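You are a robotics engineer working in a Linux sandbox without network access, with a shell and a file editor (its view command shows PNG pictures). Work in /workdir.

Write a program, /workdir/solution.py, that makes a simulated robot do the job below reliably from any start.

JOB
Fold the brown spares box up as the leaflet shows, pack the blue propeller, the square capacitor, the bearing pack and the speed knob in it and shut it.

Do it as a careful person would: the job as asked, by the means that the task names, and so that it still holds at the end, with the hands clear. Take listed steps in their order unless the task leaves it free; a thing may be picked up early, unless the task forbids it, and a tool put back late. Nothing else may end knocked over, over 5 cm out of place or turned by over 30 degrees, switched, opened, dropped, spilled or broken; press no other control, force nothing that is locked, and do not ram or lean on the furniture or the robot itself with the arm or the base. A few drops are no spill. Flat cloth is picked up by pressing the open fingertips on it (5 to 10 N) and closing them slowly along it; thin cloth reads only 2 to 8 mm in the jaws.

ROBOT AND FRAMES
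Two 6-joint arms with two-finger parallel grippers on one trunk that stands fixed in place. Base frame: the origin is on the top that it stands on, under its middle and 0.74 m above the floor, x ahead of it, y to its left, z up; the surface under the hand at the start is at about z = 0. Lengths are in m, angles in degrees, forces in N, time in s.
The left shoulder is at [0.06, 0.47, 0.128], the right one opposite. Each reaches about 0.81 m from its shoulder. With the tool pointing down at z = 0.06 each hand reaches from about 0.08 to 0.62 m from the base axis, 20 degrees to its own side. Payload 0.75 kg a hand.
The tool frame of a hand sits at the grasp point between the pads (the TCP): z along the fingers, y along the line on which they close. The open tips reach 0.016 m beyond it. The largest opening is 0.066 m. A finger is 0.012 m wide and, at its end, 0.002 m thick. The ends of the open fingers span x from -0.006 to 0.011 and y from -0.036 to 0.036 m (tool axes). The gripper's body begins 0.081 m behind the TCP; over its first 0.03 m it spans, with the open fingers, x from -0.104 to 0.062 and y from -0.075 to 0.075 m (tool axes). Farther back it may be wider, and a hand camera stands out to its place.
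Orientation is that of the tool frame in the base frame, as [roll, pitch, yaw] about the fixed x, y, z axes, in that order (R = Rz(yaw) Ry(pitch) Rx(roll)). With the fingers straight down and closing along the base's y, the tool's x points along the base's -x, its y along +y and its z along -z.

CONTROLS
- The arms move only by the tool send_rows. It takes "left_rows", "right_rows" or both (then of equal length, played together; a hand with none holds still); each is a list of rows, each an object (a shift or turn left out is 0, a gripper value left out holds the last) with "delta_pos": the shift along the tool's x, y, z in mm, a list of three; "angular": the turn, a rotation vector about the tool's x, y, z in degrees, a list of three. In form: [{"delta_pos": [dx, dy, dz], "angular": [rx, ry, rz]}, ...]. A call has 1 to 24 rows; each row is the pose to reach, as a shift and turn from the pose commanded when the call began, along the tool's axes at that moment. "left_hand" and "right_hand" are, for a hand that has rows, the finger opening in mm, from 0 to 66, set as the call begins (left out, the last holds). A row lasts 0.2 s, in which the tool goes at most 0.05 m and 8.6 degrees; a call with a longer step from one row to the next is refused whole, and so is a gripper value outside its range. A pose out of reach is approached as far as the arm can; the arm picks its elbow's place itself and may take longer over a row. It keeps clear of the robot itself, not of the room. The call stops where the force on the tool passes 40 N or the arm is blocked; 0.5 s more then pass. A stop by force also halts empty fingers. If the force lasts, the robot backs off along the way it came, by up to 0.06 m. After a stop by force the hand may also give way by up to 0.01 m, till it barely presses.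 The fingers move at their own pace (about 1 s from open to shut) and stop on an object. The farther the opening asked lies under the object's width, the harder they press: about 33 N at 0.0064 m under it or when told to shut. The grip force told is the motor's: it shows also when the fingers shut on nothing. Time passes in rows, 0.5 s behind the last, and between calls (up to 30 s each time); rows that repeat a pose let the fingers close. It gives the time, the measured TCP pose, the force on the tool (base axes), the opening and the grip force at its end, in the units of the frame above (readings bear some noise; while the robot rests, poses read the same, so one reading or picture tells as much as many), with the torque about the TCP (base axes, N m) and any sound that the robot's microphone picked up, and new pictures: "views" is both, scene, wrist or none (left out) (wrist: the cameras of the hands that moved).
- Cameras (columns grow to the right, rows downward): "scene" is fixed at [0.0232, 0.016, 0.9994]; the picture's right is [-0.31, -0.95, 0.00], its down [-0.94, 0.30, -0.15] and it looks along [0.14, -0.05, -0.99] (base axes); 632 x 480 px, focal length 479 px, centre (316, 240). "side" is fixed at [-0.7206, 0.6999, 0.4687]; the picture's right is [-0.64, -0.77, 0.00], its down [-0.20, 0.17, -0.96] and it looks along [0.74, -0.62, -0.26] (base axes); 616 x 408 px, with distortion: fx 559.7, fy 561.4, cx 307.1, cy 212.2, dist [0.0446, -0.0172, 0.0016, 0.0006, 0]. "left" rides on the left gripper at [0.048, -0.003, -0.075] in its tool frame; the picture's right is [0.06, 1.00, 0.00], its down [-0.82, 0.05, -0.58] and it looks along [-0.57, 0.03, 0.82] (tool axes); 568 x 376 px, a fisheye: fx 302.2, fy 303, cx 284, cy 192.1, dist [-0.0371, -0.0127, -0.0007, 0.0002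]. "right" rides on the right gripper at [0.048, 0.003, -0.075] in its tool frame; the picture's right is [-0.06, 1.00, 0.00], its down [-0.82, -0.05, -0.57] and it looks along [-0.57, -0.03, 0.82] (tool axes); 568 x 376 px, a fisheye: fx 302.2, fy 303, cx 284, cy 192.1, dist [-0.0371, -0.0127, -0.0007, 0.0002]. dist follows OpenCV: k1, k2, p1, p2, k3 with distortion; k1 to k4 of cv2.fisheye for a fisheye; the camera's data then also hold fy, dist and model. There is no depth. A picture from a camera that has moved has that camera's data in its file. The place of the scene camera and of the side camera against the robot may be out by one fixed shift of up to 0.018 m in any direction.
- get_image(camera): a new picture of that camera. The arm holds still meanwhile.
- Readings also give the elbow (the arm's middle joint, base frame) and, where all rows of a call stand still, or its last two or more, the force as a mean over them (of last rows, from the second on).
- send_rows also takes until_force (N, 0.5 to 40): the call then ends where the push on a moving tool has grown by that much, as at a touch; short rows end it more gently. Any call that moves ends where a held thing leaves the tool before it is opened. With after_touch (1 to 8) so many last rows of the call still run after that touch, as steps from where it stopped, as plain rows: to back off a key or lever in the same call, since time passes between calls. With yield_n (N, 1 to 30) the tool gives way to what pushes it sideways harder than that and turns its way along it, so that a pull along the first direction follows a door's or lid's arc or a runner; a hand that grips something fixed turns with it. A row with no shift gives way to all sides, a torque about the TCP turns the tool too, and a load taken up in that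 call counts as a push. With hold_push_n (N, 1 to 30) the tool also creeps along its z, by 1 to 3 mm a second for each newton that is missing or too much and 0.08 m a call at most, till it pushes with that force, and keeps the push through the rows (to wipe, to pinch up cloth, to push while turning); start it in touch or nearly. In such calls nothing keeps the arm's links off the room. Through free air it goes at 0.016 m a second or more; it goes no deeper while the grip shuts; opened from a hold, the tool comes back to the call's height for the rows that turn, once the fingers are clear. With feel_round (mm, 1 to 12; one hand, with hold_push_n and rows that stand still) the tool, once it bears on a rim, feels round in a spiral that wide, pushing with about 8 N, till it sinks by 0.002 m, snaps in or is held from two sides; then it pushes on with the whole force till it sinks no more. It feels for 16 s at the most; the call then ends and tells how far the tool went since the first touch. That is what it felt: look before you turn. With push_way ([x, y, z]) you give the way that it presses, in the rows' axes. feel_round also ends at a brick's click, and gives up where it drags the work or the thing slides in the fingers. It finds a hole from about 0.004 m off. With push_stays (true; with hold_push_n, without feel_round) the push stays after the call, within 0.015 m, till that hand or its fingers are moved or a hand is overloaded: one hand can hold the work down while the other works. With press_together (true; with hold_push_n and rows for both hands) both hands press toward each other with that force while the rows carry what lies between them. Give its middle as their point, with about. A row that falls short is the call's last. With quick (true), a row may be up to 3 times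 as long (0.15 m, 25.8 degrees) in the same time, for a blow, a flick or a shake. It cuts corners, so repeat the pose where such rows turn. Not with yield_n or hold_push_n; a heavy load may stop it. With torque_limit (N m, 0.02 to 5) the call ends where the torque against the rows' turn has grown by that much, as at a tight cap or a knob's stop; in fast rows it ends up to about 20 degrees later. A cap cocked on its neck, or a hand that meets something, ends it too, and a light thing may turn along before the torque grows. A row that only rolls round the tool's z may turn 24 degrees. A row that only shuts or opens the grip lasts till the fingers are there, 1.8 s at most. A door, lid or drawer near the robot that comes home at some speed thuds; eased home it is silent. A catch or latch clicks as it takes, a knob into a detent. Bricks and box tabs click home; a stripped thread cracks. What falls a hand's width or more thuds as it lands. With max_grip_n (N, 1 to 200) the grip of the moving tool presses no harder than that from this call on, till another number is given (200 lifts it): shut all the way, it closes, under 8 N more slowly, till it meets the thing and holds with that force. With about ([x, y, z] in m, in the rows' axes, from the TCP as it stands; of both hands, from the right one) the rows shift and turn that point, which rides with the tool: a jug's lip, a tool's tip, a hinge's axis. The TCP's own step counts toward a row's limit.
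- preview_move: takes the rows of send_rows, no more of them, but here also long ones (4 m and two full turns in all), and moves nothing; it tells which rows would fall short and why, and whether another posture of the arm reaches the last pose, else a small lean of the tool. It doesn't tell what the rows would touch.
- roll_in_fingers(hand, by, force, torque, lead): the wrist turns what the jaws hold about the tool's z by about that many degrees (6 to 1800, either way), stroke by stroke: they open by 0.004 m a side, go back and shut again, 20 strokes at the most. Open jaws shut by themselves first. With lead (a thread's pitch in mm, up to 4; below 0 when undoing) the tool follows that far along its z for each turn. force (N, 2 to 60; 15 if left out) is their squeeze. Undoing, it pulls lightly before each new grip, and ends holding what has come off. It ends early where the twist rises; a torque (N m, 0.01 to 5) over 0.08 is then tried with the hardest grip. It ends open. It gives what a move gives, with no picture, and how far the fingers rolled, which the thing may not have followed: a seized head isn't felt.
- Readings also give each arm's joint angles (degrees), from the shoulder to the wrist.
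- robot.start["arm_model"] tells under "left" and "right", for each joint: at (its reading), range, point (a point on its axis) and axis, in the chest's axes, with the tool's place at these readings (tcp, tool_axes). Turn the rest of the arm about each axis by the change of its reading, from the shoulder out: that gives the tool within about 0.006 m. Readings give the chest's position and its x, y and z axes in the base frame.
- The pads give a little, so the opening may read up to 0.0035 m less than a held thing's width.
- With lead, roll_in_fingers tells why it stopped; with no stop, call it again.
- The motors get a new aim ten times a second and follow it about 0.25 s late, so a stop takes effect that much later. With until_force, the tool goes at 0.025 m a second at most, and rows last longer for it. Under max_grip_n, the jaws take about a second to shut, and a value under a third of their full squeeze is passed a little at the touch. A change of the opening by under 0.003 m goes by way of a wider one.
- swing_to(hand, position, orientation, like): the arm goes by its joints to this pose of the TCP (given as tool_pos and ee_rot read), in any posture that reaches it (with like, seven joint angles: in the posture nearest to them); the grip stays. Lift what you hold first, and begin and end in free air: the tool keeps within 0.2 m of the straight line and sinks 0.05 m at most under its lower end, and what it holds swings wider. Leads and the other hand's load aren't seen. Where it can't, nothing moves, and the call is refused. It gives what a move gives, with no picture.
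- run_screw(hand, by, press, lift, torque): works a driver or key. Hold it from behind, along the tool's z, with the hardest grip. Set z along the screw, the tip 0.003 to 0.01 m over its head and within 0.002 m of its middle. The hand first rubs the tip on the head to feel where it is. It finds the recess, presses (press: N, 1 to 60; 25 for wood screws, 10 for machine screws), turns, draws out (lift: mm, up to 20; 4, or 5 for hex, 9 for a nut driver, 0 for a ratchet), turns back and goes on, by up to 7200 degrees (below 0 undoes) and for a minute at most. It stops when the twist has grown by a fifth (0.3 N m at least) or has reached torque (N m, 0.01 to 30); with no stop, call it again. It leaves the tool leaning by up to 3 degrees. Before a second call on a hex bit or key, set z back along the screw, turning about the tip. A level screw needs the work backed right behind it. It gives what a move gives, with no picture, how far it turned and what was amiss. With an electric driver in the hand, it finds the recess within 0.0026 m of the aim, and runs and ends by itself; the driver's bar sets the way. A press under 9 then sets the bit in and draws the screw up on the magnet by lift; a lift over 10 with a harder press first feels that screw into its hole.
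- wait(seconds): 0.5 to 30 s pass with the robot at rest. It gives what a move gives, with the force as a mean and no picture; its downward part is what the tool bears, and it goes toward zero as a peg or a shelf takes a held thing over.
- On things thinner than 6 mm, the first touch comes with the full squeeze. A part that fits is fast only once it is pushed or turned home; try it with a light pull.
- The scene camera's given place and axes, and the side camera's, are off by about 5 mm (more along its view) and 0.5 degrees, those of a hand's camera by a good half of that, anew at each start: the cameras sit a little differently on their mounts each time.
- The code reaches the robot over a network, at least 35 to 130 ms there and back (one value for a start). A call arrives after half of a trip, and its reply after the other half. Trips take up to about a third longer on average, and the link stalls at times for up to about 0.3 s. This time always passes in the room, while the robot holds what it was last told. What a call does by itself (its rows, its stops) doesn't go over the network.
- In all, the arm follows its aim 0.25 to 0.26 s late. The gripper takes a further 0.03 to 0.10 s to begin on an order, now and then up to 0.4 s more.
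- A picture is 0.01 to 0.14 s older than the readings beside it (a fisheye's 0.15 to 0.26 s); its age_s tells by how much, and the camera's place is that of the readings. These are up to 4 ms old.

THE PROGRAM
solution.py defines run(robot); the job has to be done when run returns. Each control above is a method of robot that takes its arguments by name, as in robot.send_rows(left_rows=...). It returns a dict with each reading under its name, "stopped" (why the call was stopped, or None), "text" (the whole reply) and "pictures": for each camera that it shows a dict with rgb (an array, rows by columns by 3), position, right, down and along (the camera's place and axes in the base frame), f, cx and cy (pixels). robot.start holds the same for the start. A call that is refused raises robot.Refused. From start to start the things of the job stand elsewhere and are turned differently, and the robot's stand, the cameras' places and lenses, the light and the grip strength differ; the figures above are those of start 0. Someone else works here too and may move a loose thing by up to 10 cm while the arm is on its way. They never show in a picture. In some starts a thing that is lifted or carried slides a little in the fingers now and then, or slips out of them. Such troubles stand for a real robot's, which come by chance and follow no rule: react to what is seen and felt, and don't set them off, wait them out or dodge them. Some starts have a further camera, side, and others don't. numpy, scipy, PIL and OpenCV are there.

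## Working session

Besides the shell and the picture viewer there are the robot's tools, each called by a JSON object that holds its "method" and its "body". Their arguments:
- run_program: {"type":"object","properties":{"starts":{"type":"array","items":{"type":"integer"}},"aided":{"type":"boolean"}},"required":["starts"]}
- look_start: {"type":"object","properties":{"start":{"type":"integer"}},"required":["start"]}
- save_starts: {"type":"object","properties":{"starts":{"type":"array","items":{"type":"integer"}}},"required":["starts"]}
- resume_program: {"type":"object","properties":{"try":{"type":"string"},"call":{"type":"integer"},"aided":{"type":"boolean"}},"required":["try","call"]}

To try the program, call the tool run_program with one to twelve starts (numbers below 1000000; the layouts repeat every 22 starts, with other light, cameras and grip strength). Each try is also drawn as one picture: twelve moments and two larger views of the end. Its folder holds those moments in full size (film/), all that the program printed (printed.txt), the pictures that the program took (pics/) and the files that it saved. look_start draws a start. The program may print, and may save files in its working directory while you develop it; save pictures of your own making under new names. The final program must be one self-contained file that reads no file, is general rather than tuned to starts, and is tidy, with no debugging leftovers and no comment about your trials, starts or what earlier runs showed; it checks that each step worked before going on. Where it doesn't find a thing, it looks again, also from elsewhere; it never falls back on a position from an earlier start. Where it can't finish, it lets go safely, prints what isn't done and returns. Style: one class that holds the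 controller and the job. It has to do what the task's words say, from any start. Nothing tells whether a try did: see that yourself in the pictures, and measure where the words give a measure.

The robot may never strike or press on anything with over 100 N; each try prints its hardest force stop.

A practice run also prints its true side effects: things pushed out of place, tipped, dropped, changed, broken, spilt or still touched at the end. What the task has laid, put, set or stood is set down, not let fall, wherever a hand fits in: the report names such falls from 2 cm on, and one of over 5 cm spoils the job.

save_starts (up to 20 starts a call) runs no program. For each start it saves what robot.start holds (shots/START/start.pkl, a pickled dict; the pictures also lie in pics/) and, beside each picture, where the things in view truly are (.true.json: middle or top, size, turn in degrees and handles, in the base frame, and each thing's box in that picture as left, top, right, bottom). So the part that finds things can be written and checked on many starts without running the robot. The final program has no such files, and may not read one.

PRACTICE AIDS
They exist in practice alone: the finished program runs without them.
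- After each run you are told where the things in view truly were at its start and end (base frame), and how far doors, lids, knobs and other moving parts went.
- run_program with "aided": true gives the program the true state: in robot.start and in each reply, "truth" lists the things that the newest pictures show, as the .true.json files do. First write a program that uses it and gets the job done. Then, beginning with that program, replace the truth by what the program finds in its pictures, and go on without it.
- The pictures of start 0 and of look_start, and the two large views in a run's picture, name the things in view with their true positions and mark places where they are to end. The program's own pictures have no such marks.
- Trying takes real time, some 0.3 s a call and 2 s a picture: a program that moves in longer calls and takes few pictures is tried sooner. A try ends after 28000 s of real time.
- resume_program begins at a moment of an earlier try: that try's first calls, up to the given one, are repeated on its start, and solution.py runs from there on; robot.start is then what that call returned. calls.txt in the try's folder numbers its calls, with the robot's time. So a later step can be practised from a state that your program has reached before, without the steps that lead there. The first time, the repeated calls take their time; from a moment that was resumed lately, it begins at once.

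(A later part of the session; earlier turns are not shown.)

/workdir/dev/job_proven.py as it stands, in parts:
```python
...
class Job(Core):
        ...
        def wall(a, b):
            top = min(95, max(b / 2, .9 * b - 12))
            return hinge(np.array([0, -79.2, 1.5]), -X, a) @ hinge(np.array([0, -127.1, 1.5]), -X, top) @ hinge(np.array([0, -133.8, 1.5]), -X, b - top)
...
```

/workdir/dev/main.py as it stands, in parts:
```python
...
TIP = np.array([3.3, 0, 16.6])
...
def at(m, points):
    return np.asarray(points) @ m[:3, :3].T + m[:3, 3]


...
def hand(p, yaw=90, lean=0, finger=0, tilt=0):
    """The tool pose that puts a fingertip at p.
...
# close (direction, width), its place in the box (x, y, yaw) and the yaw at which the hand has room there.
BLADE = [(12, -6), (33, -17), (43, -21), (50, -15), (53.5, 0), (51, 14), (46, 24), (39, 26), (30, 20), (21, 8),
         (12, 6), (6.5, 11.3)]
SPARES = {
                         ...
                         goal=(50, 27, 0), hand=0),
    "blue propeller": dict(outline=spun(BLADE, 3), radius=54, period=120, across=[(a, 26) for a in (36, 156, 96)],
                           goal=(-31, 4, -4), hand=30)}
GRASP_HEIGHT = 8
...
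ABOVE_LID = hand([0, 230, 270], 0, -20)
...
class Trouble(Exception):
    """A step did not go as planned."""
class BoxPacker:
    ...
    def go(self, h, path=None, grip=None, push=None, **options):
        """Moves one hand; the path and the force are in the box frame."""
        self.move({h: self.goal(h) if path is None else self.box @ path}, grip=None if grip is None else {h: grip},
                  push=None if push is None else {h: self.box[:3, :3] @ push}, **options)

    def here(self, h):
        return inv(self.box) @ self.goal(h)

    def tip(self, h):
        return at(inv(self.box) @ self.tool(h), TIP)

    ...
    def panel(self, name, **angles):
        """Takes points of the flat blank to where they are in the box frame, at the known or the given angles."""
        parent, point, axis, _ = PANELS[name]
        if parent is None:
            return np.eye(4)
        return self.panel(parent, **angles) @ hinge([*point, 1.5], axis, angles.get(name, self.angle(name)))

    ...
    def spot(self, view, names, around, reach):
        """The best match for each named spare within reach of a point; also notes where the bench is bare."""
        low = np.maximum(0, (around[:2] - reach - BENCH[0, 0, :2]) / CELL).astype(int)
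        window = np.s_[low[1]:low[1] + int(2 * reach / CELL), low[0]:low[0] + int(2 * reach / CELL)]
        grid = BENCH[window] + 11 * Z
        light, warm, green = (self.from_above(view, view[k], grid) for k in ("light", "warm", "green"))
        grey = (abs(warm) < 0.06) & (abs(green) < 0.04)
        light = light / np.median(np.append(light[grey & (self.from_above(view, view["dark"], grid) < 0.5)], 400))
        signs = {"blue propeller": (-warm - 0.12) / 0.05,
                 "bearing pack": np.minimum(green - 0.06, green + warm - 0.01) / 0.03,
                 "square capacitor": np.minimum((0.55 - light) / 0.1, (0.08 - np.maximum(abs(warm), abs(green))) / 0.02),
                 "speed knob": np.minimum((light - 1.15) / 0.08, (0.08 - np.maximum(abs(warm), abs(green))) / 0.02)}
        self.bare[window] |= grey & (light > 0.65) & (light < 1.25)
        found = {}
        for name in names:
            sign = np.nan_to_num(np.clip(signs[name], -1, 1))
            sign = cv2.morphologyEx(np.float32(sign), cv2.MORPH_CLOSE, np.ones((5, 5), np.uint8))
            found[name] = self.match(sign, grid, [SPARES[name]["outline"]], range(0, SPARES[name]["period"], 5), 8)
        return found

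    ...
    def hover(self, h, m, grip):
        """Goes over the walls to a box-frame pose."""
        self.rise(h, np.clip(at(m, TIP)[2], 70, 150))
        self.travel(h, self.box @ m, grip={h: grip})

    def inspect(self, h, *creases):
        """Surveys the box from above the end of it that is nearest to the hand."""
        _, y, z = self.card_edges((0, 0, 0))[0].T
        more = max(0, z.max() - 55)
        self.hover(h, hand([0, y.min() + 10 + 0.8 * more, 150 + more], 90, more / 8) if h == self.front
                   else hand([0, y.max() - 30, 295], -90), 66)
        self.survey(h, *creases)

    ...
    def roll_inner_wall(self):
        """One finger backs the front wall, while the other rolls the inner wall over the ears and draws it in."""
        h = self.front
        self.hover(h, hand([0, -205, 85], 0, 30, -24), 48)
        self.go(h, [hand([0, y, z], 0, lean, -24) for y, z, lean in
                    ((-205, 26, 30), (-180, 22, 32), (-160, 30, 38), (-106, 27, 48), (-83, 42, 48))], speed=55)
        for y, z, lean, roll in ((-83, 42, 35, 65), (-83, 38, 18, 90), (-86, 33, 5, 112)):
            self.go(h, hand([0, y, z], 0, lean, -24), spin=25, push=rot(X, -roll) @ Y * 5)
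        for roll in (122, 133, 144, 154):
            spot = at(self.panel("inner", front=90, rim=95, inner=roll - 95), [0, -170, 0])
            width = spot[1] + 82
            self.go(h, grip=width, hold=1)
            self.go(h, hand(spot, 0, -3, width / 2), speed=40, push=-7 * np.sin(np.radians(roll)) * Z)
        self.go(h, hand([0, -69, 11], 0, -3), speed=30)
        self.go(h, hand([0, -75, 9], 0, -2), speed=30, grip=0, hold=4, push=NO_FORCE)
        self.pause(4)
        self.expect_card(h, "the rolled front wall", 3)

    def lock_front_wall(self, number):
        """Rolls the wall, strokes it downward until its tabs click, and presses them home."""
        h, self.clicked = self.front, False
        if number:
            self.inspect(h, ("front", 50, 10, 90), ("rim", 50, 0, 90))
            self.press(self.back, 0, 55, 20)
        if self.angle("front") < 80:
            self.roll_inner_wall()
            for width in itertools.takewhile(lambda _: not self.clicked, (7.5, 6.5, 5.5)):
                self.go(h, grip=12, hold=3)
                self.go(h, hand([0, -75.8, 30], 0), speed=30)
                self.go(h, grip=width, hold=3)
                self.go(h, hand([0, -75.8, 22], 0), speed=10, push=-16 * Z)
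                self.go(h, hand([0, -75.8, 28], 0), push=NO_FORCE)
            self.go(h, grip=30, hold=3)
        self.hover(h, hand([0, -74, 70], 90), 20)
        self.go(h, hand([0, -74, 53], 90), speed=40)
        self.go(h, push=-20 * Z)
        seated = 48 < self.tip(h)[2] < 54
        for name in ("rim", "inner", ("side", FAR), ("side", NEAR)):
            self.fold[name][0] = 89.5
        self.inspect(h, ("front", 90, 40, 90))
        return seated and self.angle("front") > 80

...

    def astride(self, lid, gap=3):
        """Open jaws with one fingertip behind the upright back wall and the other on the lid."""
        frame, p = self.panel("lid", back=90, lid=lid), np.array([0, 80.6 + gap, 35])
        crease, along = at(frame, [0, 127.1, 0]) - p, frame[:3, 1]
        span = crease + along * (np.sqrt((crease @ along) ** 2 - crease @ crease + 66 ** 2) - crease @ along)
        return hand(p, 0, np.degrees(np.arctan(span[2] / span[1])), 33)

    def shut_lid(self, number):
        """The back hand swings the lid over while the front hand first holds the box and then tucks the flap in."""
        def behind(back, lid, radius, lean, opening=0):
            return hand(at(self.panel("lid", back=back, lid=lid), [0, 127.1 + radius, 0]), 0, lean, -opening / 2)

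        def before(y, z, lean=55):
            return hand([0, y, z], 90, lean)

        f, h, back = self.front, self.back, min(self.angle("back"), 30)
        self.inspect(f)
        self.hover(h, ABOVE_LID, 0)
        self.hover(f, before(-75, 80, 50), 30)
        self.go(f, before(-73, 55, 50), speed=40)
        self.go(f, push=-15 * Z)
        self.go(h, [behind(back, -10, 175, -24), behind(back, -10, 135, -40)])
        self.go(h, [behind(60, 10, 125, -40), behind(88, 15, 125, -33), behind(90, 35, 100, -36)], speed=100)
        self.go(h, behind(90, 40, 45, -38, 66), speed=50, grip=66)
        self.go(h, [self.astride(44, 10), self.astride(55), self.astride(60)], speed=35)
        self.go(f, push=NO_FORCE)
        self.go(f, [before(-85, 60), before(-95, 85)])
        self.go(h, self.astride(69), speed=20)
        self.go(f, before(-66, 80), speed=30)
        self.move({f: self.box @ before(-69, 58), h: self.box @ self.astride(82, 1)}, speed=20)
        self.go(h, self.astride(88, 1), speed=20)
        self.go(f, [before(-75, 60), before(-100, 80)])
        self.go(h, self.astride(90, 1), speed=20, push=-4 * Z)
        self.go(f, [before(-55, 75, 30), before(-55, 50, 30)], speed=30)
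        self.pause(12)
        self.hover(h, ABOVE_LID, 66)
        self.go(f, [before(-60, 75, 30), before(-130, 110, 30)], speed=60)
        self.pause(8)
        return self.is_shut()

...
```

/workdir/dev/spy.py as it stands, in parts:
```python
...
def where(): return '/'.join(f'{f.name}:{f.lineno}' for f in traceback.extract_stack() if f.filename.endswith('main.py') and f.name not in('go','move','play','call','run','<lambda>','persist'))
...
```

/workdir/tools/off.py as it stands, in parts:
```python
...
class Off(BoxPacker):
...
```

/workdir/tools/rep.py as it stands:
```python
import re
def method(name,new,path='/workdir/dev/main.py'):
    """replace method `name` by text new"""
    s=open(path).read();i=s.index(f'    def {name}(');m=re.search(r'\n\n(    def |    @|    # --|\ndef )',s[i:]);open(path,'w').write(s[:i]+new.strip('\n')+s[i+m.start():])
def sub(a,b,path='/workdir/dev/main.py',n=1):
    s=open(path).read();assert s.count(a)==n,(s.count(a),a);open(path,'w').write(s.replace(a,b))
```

```bash
cd /workdir && tools/b | grep -E '=|card|True|False|FAIL'
```

```text
== 071_start4
486 :1018 d [0.1 2.4 3.6] w 10.7 F5 FW=27 WT=74 IW=11
492 :1020 d [0.2 0.8 1.3] w 9.7 F5 WT=43 IW=2
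True
505 :1029 d [ 0.1 -1.2 0.4] w 47.7 F4 FW=86 WT=52
508 :1032 d [ 0.4 0.6 -1.5] w 47.8 F5 FW=89 WT=62 IW=6
511 :1032 d [ 0.8 -0.1 -0.9] w 47.8 F6 fS=88 fFE=98 WT=80 IW=10 nS=88 nFE=98
514 :1032 d [ 0.7 -1.7 -0.7] w 47.6 F6 fS=91 fFE=95 WT=97 IW=16 nS=91 nFE=95
520 :1037 d [ 0.6 0.2 -0.9] w 40.6 F7 IW=23
526 :1037 d [ 0.6 0.3 -0.8] w 36.7 F6 IW=34
530 :1036 d [ 0.3 -2.8 -4.3] w 30.6 F4 IW=44
533 :1037 d [-0.2 0.1 -3.4] w 32.2 F5 fFE=92 IW=48 nFE=92
537 :1036 d [ 0. -3.3 -5.6] w 26.0 F4 IW=57
543 :1038 d [ 0.1 -0.8 -2.3] w 38.0 F4 fFE=90 nFE=90
546 :1039 d [-0.2 -1.9 -2.7] w 8.3 F7 fS=88 WT=69 IW=111 nS=88
549 card? the rolled front wall w 8.3
563 survey [86 98] front~53 rim~89 FW=53 WT=54 IW=62
572 :1029 d [ 0.7 -1.6 -0.1] w 48.2 F5 fS=84 FW=84 nS=85
578 :1032 d [-2. -3.1 -3.9] w 48.0 F5 FW=80 WT=50 IW=59
581 :1032 d [-1.5 -2.9 -3. ] w 48.0 F5 fS=87 IW=74 nS=87
584 :1036 d [-1.3 -2.1 -2.8] w 41.5 F4 FW=83
587 :1037 d [-1.3 -3. -3.7] w 41.1 F5 WT=59
590 :1036 d [-1.6 -3.1 -4.2] w 35.4 F5 FW=89
593 :1037 d [-1.6 -2.6 -5.6] w 37.1 F2 WT=62 IW=82
602 :1036 d [ 0.1 -2.8 -5.3] w 27.0 F3 WT=69 IW=88
608 :1038 d [ 0.4 -0.2 -1.5] w 27.2 F3 WT=72
611 :1039 d [ 0.4 -1.1 -1.1] w 8.3 F8 WT=69 IW=111
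614 card? the rolled front wall w 8.3
631 survey [96 97] front~90 WT=84 IW=95
True
```

```bash
cd /workdir && grep -E '^(53[0-9]|54[0-6]) |TEXT' runs/071_start4/out.txt | cut -c1-170; ls runs/071_start4/pics | grep right | sed -n '17,21p' | tr '\n' ' '; tools/v -s 0.5 -n 4 $(ls runs/071_start4/pics | grep right | sed -n '18,21p' | sed 's/.png//')
```

```text
   TEXT 527 ['stopped in row 2 (right hand): the held thing left the tool; the commanded pose is now the'] roll_inner_wall:1036 [0.1, 3.5, 4.3] [0.3, -0.3, 0.2]
530 roll_inner_wall:1036 tip [  0.3 -66.3  21.9] d [ 0.3 -2.8 -4.3] w 30.6 F4 err [1.  0.6 0.2] IW=44
533 roll_inner_wall:1037 tip [ -0.2 -65.9  17.9] d [-0.2  0.1 -3.4] w 32.2 F5 err [1.  0.6 0.2] fFE=92 IW=48 nFE=92
   TEXT 534 ['stopped in row 2 (right hand): the held thing left the tool; the commanded pose is now the'] roll_inner_wall:1036 [0.8, 0.2, 0.7] [-0.1, -0.7, 2.2]
537 roll_inner_wall:1036 tip [  0.  -69.3  15.6] d [ 0.  -3.3 -5.6] w 26.0 F4 err [0.9 1.2 0.3] IW=57
540 roll_inner_wall:1037 tip [ -0.1 -69.1  14.1] d [-0.1 -0.4 -3.6] w 27.0 F5 err [0.9 1.2 0.3] 
543 roll_inner_wall:1038 tip [  0.  -69.8   8.7] d [ 0.1 -0.8 -2.3] w 38.0 F4 err [0.8 1.  0.3] fFE=90 nFE=90
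546 roll_inner_wall:1039 tip [ -0.2 -76.9   6.3] d [-0.2 -1.9 -2.7] w 8.3 F7 err [1.  0.9 0.3] fS=88 WT=69 IW=111 nS=88
   TEXT 618 ['heard: click, click'] lock_front_wall:1055
557_right.json 557_right.png 560_right.json 560_right.png 563_right.json /workdir/runs/071_start4 2 (188, 568, 3)
```

View /workdir/view/a.png

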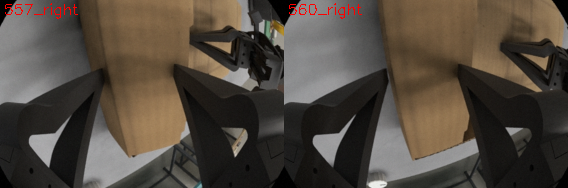

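```bash
cd /workdir; tools/py <<'E'
from rep import *
sub('push=-7 * np.sin(np.radians(roll)) * Z','push=-6 * np.sin(np.radians(roll)) * Z')
sub('hand([0, -69, 11], 0, -3)','hand([0, -69, 14], 0, -3)');sub('hand([0, -75, 9], 0, -2)','hand([0, -75, 11], 0, -2)')
sub('''BLADE = [(12, -6), (33, -17), (43, -21), (50, -15), (53.5, 0), (51, 14), (46, 24), (39, 26), (30, 20), (21, 8),
         (12, 6), (6.5, 11.3)]''','''BLADE = [(12, -6), (21, -10), (31, -18), (41, -23), (48, -19), (53, -6), (53, 6), (48, 19), (41, 23), (31, 18),
         (21, 10), (12, 6), (6.5, 11.3)]''')
sub('for a in (36, 156, 96)','for a in (30, 90, 150)');sub('goal=(-31, 4, -4)','goal=(-31, 4, 0)')
sub('''        signs = {"blue propeller"''','''        unprinted = cv2.morphologyEx(np.nan_to_num(light, nan=1), cv2.MORPH_OPEN, np.ones((9, 9), np.uint8))
        printed = cv2.dilate(cv2.blur(1 - unprinted / np.fmax(light, unprinted + 0.01), (9, 9)), np.ones((21, 21), np.uint8))
        neutral = (0.08 - np.maximum(abs(warm), abs(green))) / 0.02
        signs = {"blue propeller"''')
sub('''np.minimum((0.55 - light) / 0.1, (0.08 - np.maximum(abs(warm), abs(green))) / 0.02),''','''np.min([(0.62 - unprinted / nearby) / 0.1, (printed - 0.15) / 0.1, neutral], 0),''')
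sub('''np.minimum((light - 1.15) / 0.08, (0.08 - np.maximum(abs(warm), abs(green))) / 0.02)}''','''np.minimum((light - 1.15) / 0.08, neutral)}''')
sub('''        neutral = (0.08''','''        nearby = np.maximum(cv2.medianBlur(np.uint8(100 * np.minimum(unprinted, 2)), 71), 10) / 100
        neutral = (0.08''')
E
(python3 tools/items.py 066 > /tmp/items.txt 2>&1 &); tools/m "12,11,load='066_start1',watch=('shut_lid',),extra=once('shut_lid')"
```

```text
(no output)
```

{"method": "resume_program", "body": {"try": "066_start1", "call": 1008, "aided": true}}

```text
start 1: the program ran to its end; ended at 1529 s after 51 calls; force stops 6, the hardest at 43 N; side effects: spares box lid is still touched; spares box flap is still touched; picture: runs/072_start1/film.png
truly, at the start (base frame, m): brown spares box middle [0.144, -0.188, 0.002], turned 152.0 degrees; blue propeller middle [0.243, 0.143, 0.01], turned -119.0 degrees; brown spares box inside top [0.143, -0.189, 0.003], turned 152.0 degrees; square capacitor middle [0.121, 0.18, 0.009], turned 133.0 degrees; bearing pack middle [0.348, 0.28, 0.009], turned -12.0 degrees; speed knob middle [0.238, 0.242, 0.009], turned 93.0 degrees; leaflet middle [0.502, -0.131, 0.133], turned -76.0 degrees; brown spares box left front ear middle [0.291, -0.146, 0.002], turned to -0.0 degrees (shut 90.0, open 0.0); brown spares box inner wall middle [0.218, -0.048, 0.002], turned to 0.0 degrees (shut 90.0, open 0.0); brown spares box wall top middle [0.205, -0.072, 0.002], turned to -0.0 degrees (shut 90.0, open 0.0); brown spares box front wall middle [0.192, -0.096, 0.002], turned to -0.0 degrees (shut 90.0, open 0.0); brown spares box left side middle [0.242, -0.239, 0.002], turned to 0.0 degrees (shut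 90.0, open 0.0); desk calendar middle [0.61, 0.21, 0.065], turned -98.0 degrees; marker pen middle [0.53, 0.35, 0.009], turned -78.0 degrees; brown spares box right front ear middle [0.095, -0.043, 0.002], turned to -0.0 degrees (shut 90.0, open 0.0); brown spares box left back ear middle [0.194, -0.33, 0.002], turned to 0.0 degrees (shut 90.0, open 0.0)
truly, at the end (base frame, m): brown spares box middle [0.199, 0.041, 0.002], turned 179.0 degrees; blue propeller middle [0.171, 0.037, 0.013], turned 0.0 degrees; brown spares box inside top [0.199, 0.04, 0.003], turned 179.0 degrees; square capacitor middle [0.251, 0.063, 0.012], turned 180.0 degrees; bearing pack middle [0.251, 0.013, 0.012], turned 177.0 degrees; speed knob middle [0.205, 0.086, 0.012], turned 66.0 degrees; brown spares box lid flap middle [0.2, 0.098, 0.07], turned to 116.5 degrees (shut 90.0, open 0.0); brown spares box wall top middle [0.2, 0.117, 0.05], turned to 84.5 degrees (shut 90.0, open 0.0); brown spares box back wall middle [0.198, -0.039, 0.026], turned to 86.1 degrees (shut 90.0, open 0.0); brown spares box inner wall middle [0.2, 0.114, 0.027], turned to 94.6 degrees (shut 90.0, open 0.0); brown spares box front wall middle [0.2, 0.121, 0.026], turned to 89.4 degrees (shut 90.0, open 0.0); brown spares box lid middle [0.199, 0.031, 0.069], turned to 78.4 degrees (shut 90.0, open 0.0); brown spares box left back ear middle [0.258, -0.035, 0.026], turned to 89.3 degrees (shut 90.0, open 0.0); brown spares box right back ear middle [0.138, -0.034, 0.026], turned to 89.3 degrees (shut 90.0, open 0.0); brown spares box right front ear middle [0.142, 0.118, 0.026], turned to 89.6 degrees (shut 90.0, open 0.0); brown spares box left front ear middle [0.257, 0.116, 0.026], turned to 89.6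 degrees (shut 90.0, open 0.0)
truly, parts that move: brown spares box left front ear turns from 90 (shut) to 0 (open) degrees: -0 at the start, -9.3 to 158.8 on the way, 89.6 at the end; brown spares box inner wall turns from 90 (shut) to 0 (open) degrees: 0 at the start, 0 to 109.4 on the way, 94.6 at the end; brown spares box wall top turns from 90 (shut) to 0 (open) degrees: -0 at the start, -0.2 to 97.7 on the way, 84.5 at the end; brown spares box front wall turns from 90 (shut) to 0 (open) degrees: -0 at the start, -0.1 to 92.6 on the way, 89.4 at the end; brown spares box left side turns from 90 (shut) to 0 (open) degrees: 0 at the start, 0 to 139 on the way, 89 at the end; brown spares box right front ear turns from 90 (shut) to 0 (open) degrees: -0 at the start, -12.1 to 159.1 on the way, 89.6 at the end; brown spares box left back ear turns from 90 (shut) to 0 (open) degrees: 0 at the start, -9.3 to 158.6 on the way, 89.3 at the end; brown spares box right side turns from 90 (shut) to 0 (open) degrees: 0 at the start, 0 to 140.3 on the way, 89 at the end
```

```bash
cd /workdir && tools/o | tail -12 | cut -c1-150; cat /tmp/items.txt
```

```text
1033 shut_lid:1243 tip [ 0.4 75.3 68.9] d [ 0.4 -2.   4.2] w 66.0 F4 err [-4.6  1.7  0.5] 
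1036 shut_lid:1244 tip [ 1.2 58.4 57.1] d [1.2 0.  0.7] w 65.8 F7 err [-4.6  1.7  0.5] LID=55
1039 shut_lid:1245 tip [ -1.  -74.1  55.8] d [-1.  -1.1  0.8] w 29.8 F7 err [-4.6  1.8  0.5] 
1042 shut_lid:1246 tip [ -0.3 -96.6  83.6] d [-0.3 -1.6 -1.4] w 29.8 F4 err [-4.1  3.9  0.8] 
1045 shut_lid:1247 tip [ 0.9 53.4 56.9] d [ 0.9 -2.4  4. ] w 66.0 F6 err [-4.3  7.9  0.2] LID=60
1048 shut_lid:1248 tip [ -0.1 -69.3  75.1] d [-0.1 -3.3 -4.9] w 29.8 F7 err [-4.6  8.8  0.4] FL=102
1052 shut_lid:1250 tip [ 3.2 44.3 58.8] d [ 3.2 -5.6 14.7] w 65.8 F16 err [-6.6 18.   0.4] LID=68 FL=117
1055 shut_lid:1251 tip [   1.2 -103.4   72.2] d [ 1.2 -3.4 -7.8] w 29.8 F7 err [-6.6 20.   0.4] LID=65 FL=70
1058 shut_lid:1252 tip [ 3.4 43.2 61.6] d [ 3.4 -6.4 18.6] w 65.5 F23 err [-6.9 20.3  0.2] 
   TEXT 1059 ['stopped in row 11 (left hand): the force on the tool passed its limit at 41 N (the reading'] shut_lid:1253 [0.3, 2.1, 0.8] [0.1, -2.3, 
FAIL @ 1059   File "/workdir/dev/spy.py", line 92, in f;  line 1253, in shut_lid;  File "/workdir/dev/spy.py", line 45, in go;  line 372, in go;  line
07:29:08
speed knob true 61 [45, 47, 47, 65, 72, 127, 149, 154] med 168 false [146, 145, 129, 119, 116, 114, 109, 108] missed 6 err close [ 4.4 10.6 13.9]
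square capacitor true 47 [66, 77, 98, 105, 106, 108, 118, 122] med 147 false [95, 90, 86, 83, 80, 79, 77, 74] missed 2 err close [2.7 5.3 5.6]
bearing pack true 61 [88, 105, 112, 118, 119, 122, 124, 125] med 157 false [47, 47, 47, 46, 46, 46, 46, 46] missed 0 err close [ 3.   5.3 10.4]
blue propeller true 63 [78, 86, 95, 104, 106, 109, 110, 118] med 139 false [43, 30, 29, 28, 28, 27, 27, 27] missed 0 err close [ 3.6  8.2 12.5]
```

View /workdir/view/a.png

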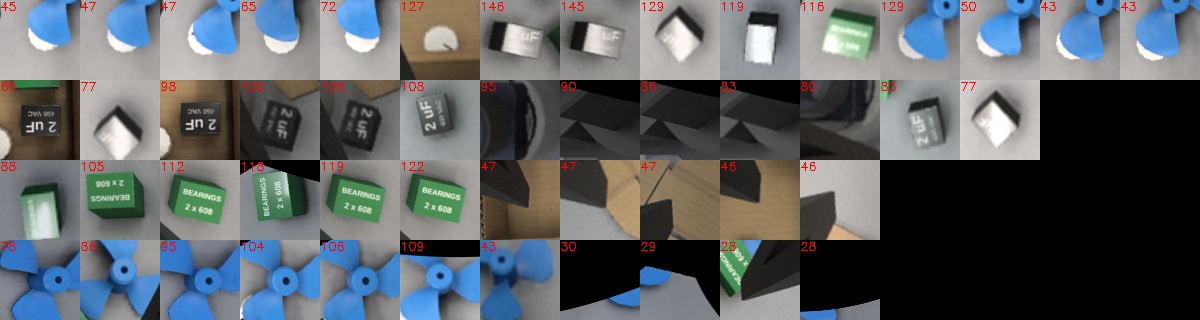

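```bash
cd /workdir && tools/py <<'E'
from rep import *
sub('''        nearby = np.maximum(cv2.medianBlur(np.uint8(100 * np.minimum(unprinted, 2)), 71), 10) / 100
''','''        nearby = cv2.medianBlur(np.uint8(100 * np.where(grey, np.clip(unprinted, 0.1, 2), 1.1)), 71) / 100
''')
from off import *
o=Off('072')
for p in o.pics[::2]:
    t=p['truth'];print(p['n'],p['where'][-5:],*[f"{k}={t[k]['now']}" for k in('LW','RW','LS','RS','BW','LID','FL','LBE') if p['n']-t[k]['n']<2])
E
grep -hE 'wing-?1~' runs/066_start[0123]/out.txt | cut -c1-120 | grep -v 'wing-\?1~-\?[0-9] '; tools/v -l 6 -s 0.7 -n 3 _left
```

```text
1013 y:583 LS=89.0 RS=89.0 FL=75.1 LBE=94.0
1020 :1239 LS=89.0 RS=89.0 FL=75.1 LBE=94.0
1023 :1240 LS=89.0 RS=89.0 FL=75.1 LBE=94.0
1026 :1241 LW=92.0 RW=92.8 LS=89.0 BW=27.556703435478685 LID=0.4 FL=75.1
1029 :1242 LW=92.0 RW=92.7 LS=89.0 BW=90.41223844897428 LID=30.7 FL=74.8
1032 :1243 LW=92.0 BW=90.6 LID=32.8 LBE=94.0
1035 :1244 BW=90.7 LID=55.1 FL=74.6 LBE=94.0
1038 :1245 BW=90.7 LID=55.2 FL=74.6 LBE=94.0
1041 :1246 BW=90.6 LID=53.7 FL=74.6 LBE=94.0
1044 :1247 BW=90.6 LID=59.7 FL=74.6 LBE=94.0
1047 :1248 BW=90.7 LID=58.7 FL=101.9 LBE=94.0
1051 :1250 BW=90.7 LID=67.7 FL=116.8 LBE=94.0
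1054 :1251 BW=90.7 LID=64.9 FL=70.6 LBE=94.1
1057 :1252 BW=90.7 LID=65.3 FL=69.2 LBE=94.1
659 survey [97 97] back~46 lid~-5 wing1~92 err [-0.2  0.3  0.2] 
706 survey [97 98] back~45 lid~-5 wing-1~91 err [0.2 0.4 0.3] 
799 survey [97 97] back~46 lid~-6 wing1~93 err [-4.8 -0.6  0.2] 
846 survey [97 98] back~42 lid~-6 wing-1~94 err [-4.5 -0.8  0.1] 
627 survey [96 98] back~45 lid~-2 wing1~90 err [ 1.7 -1.  -1. ] 
674 survey [97 97] back~42 lid~-1 wing-1~91 err [ 1.7 -1.6 -1.2] 
608 survey [95 98] back~43 lid~-4 wing1~92 err [-1.5  2.4  1.3] 
655 survey [97 98] back~40 lid~-4 wing-1~93 err [-1.4  2.8  1.2] 
/workdir/runs/072_start1 6 (526, 1194, 3)
```

View /workdir/view/a.png

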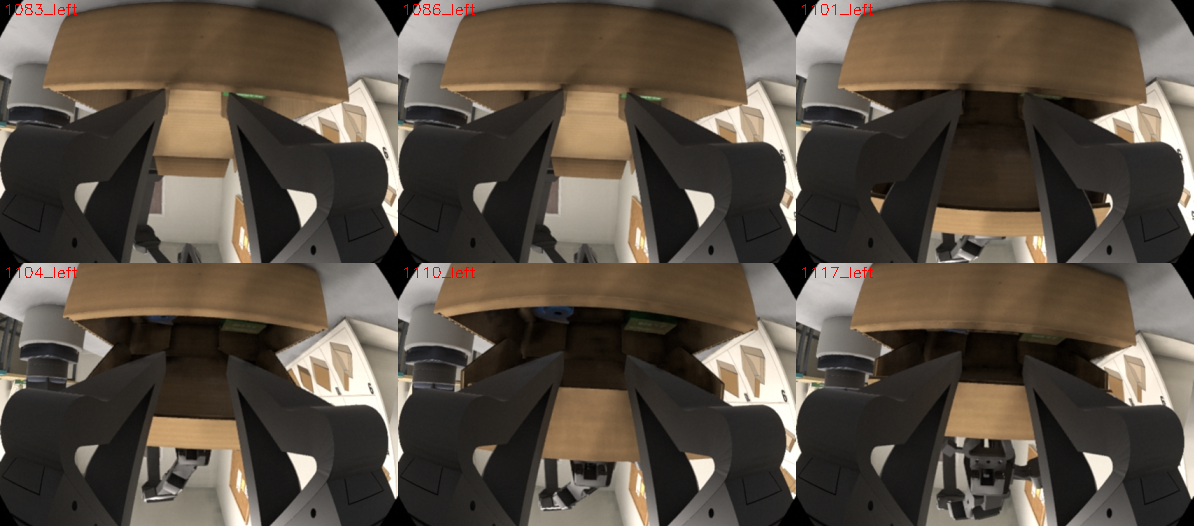

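```bash
cd /workdir; tools/py <<'E'
from rep import *
method('astride','''
    def astride(self, lid, gap=3):
        """Open jaws with one fingertip on the lid and the other behind the upright back wall."""
        p = at(self.panel("lid", back=90, lid=lid), [0, 184 - lid / 15, 0])
        return hand(p, 0, -np.degrees(np.arccos((80.6 + gap - p[1]) / 66)), -33)
''')
sub('''        self.go(f, before(-66, 80), speed=30)
''','''        self.go(f, before(-63, 82), speed=30)
''')
sub('''        self.go(h, self.astride(90, 1), speed=20, push=-4 * Z)
''','''        self.go(h, self.astride(90, 1), speed=20, push=-4 * Z)
        if self.tip(h)[2] > at(self.here(h), TIP)[2] + 8:
            raise Trouble("the lid does not go down")
''')
sub('self.go(h, self.astride(69), speed=20)','self.go(h, self.astride(69), speed=20, push=-2 * Z)')
sub('''        self.go(h, self.astride(88, 1), speed=20)
''','')
sub('''        self.hover(h, hand([0, -74, 70], 90), 20)
        self.go(h, hand([0, -74, 53], 90), speed=40)
        self.go(h, push=-20 * Z)
        seated = 48 < self.tip(h)[2] < 54
''','''        seated = self.seat_rim()
''')
sub('''    def lock_front_wall(''','''    def seat_rim(self):
        """Presses the rolled wall's tabs home and tells whether its rim is then at the right height."""
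        self.hover(self.front, hand([0, -73, 70], 90), 20)
        self.go(self.front, hand([0, -73, 53], 90), speed=40)
        self.go(self.front, push=-25 * Z, hold=8)
        return 48 < self.tip(self.front)[2] < 54

    def lock_front_wall(''')
sub('''        self.inspect(f)
        self.hover(h, ABOVE_LID, 0)
        self.hover(f, before(-75, 80, 50), 30)
        self.go(f, before(-73, 55, 50), speed=40)
''','''        self.inspect(f)
        if not number:
            self.seat_rim()
        self.hover(f, before(-75, 80, 50), 30)
        self.go(f, before(-73, 55, 50), speed=40)
        self.hover(h, ABOVE_LID, 0)
''')
E
python3 tools/dry2.py 12 12 1
```

```text
# 1 t 82 pics 0
    table/shoulder=-50 shut_lid:1245
    table/shoulder=-35 shut_lid:1246
```

{"method": "resume_program", "body": {"try": "066_start1", "call": 1008, "aided": true}}

```text
start 1: the program ran to its end; ended at 1533 s after 52 calls; force stops 0; side effects: spares box lid is still touched; spares box flap is still touched; picture: runs/073_start1/film.png
truly, at the start (base frame, m): brown spares box middle [0.144, -0.188, 0.002], turned 152.0 degrees; blue propeller middle [0.243, 0.143, 0.01], turned -119.0 degrees; brown spares box inside top [0.143, -0.189, 0.003], turned 152.0 degrees; square capacitor middle [0.121, 0.18, 0.009], turned 133.0 degrees; bearing pack middle [0.348, 0.28, 0.009], turned -12.0 degrees; speed knob middle [0.238, 0.242, 0.009], turned 93.0 degrees; leaflet middle [0.502, -0.131, 0.133], turned -76.0 degrees; brown spares box left front ear middle [0.291, -0.146, 0.002], turned to -0.0 degrees (shut 90.0, open 0.0); brown spares box inner wall middle [0.218, -0.048, 0.002], turned to 0.0 degrees (shut 90.0, open 0.0); brown spares box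 wall top middle [0.205, -0.072, 0.002], turned to -0.0 degrees (shut 90.0, open 0.0); brown spares box front wall middle [0.192, -0.096, 0.002], turned to -0.0 degrees (shut 90.0, open 0.0); brown spares box left side middle [0.242, -0.239, 0.002], turned to 0.0 degrees (shut 90.0, open 0.0); desk calendar middle [0.61, 0.21, 0.065], turned -98.0 degrees; marker pen middle [0.53, 0.35, 0.009], turned -78.0 degrees; brown spares box right front ear middle [0.095, -0.043, 0.002], turned to -0.0 degrees (shut 90.0, open 0.0); brown spares box left back ear middle [0.194, -0.33, 0.002], turned to 0.0 degrees (shut 90.0, open 0.0)
truly, at the end (base frame, m): brown spares box middle [0.194, 0.043, 0.001], turned 179.0 degrees; blue propeller middle [0.166, 0.039, 0.013], turned 0.0 degrees; brown spares box inside top [0.194, 0.041, 0.003], turned 179.0 degrees; square capacitor middle [0.247, 0.065, 0.012], turned 179.0 degrees; bearing pack middle [0.246, 0.015, 0.012], turned 177.0 degrees; speed knob middle [0.201, 0.087, 0.012], turned 67.0 degrees; brown spares box lid flap middle [0.195, 0.117, 0.096], turned to 56.1 degrees (shut 90.0, open 0.0); brown spares box back wall middle [0.193, -0.036, 0.026], turned to 90.7 degrees (shut 90.0, open 0.0); brown spares box wall top middle [0.195, 0.119, 0.049], turned to 91.9 degrees (shut 90.0, open 0.0); brown spares box left back ear middle [0.253, -0.032, 0.026], turned to 94.0 degrees (shut 90.0, open 0.0); brown spares box front wall middle [0.195, 0.122, 0.026], turned to 89.4 degrees (shut 90.0, open 0.0); brown spares box inner wall middle [0.195, 0.115, 0.026], turned to 87.2 degrees (shut 90.0, open 0.0); brown spares box lid middle [0.194, 0.032, 0.078], turned to 66.5 degrees (shut 90.0, open 0.0); brown spares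 box right back ear middle [0.133, -0.03, 0.026], turned to 93.8 degrees (shut 90.0, open 0.0); brown spares box left lid wing middle [0.275, 0.041, 0.063], turned to 92.0 degrees (shut 90.0, open 0.0); brown spares box right lid wing middle [0.113, 0.044, 0.063], turned to 92.7 degrees (shut 90.0, open 0.0)
truly, parts that move: brown spares box left front ear turns from 90 (shut) to 0 (open) degrees: -0 at the start, -0 to -0 on the way, -0 at the end; brown spares box inner wall turns from 90 (shut) to 0 (open) degrees: 0 at the start, 0 to 94.7 on the way, 87.2 at the end; brown spares box wall top turns from 90 (shut) to 0 (open) degrees: -0 at the start, -0 to 91.9 on the way, 91.9 at the end; brown spares box front wall turns from 90 (shut) to 0 (open) degrees: -0 at the start, -0 to 89.7 on the way, 89.4 at the end; brown spares box left side turns from 90 (shut) to 0 (open) degrees: 0 at the start, 0 to 89.3 on the way, 89.3 at the end; brown spares box right front ear turns from 90 (shut) to 0 (open) degrees: -0 at the start, -0 to -0 on the way, -0 at the end; brown spares box left back ear turns from 90 (shut) to 0 (open) degrees: 0 at the start, 0 to 94 on the way, 94 at the end; brown spares box right side turns from 90 (shut) to 0 (open) degrees: 89 at the start, 89 to 89.3 on the way, 89.3 at the end
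```

```bash
cd /workdir && tools/o | sed 's/shut_lid//; s/tip \[[^]]*\]//' | tr -s ' '| cut -c1-150
```

```text
== 073_start1
1014 survey [96 98] err [-3.8 -1. 0.1] BW=27
1024 :1242 d [-0.5 1.6 0.7] w 30.1 F4 err [-3.8 -0.8 0.1] IW=89 WT=90
1029 :1244 d [-3. 1.7 0.2] w 30.1 F16 err [-3.8 -0.8 0.1] 
1032 :1245 d [-0.1 0.1 -1.4] w 0.0 F3 err [-3.8 -0.7 0.1] nW=93
1035 :1246 d [0.9 0.1 3.2] w 0.0 F4 err [-4.1 6.9 0.2] BW=91 LID=28
1038 :1247 d [ 0.5 -1.4 3.4] w 65.5 F3 err [-4. 7.1 0.2] 
1041 :1248 d [ 0.7 -0.5 -0.2] w 65.4 F7 err [-4.1 7.2 0.1] LID=53
1044 :1249 d [-3.8 -0.9 -2.6] w 30.1 F1 err [-4. 8.7 0.1] 
1047 :1250 d [ 1.7 0.5 -0.9] w 30.1 F4 err [-4.1 10.5 0.1] LID=50
1050 :1251 d [ 1.4 -1.8 1.9] w 65.8 F5 err [-4. 10.6 -0. ] LID=60
1053 :1252 d [ 0.3 -2.9 -3.6] w 30.1 F6 err [-4.3 12.4 -0.1] FL=113
1057 :1254 d [ 0.5 -2.9 -2.9] w 30.1 F4 err [-5. 13.6 0. ] LID=66 FL=57
1060 :1255 d [ 2.1 -6.1 15.1] w 66.0 F20 err [-4.9 14.6 -0. ] 
FAIL @ 1060 File "/workdir/dev/spy.py", line 92, in f; line 1257, in ;main.Trouble: the lid does not go down [shut_lid:1257];
07:31:54
```

```bash
cd /workdir && wc -l dev/main.py && ls tools dev
```

```text
1304 dev/main.py
dev:
__pycache__
clear.py
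core.py
ctl.py
dbg.py
flat.py
geo.py
job.py
job_proven.py
main.py
main_v1.py
marks.pkl
spy.py
st
stage.py

tools:
a
b
cal.py
cal2.py
dry.py
dry2.py
fing.py
fric.py
fric2.py
items.py
lay.py
m
mont.py
o
off.py
oo
outline.py
pv.py
py
rep.py
s
v
```

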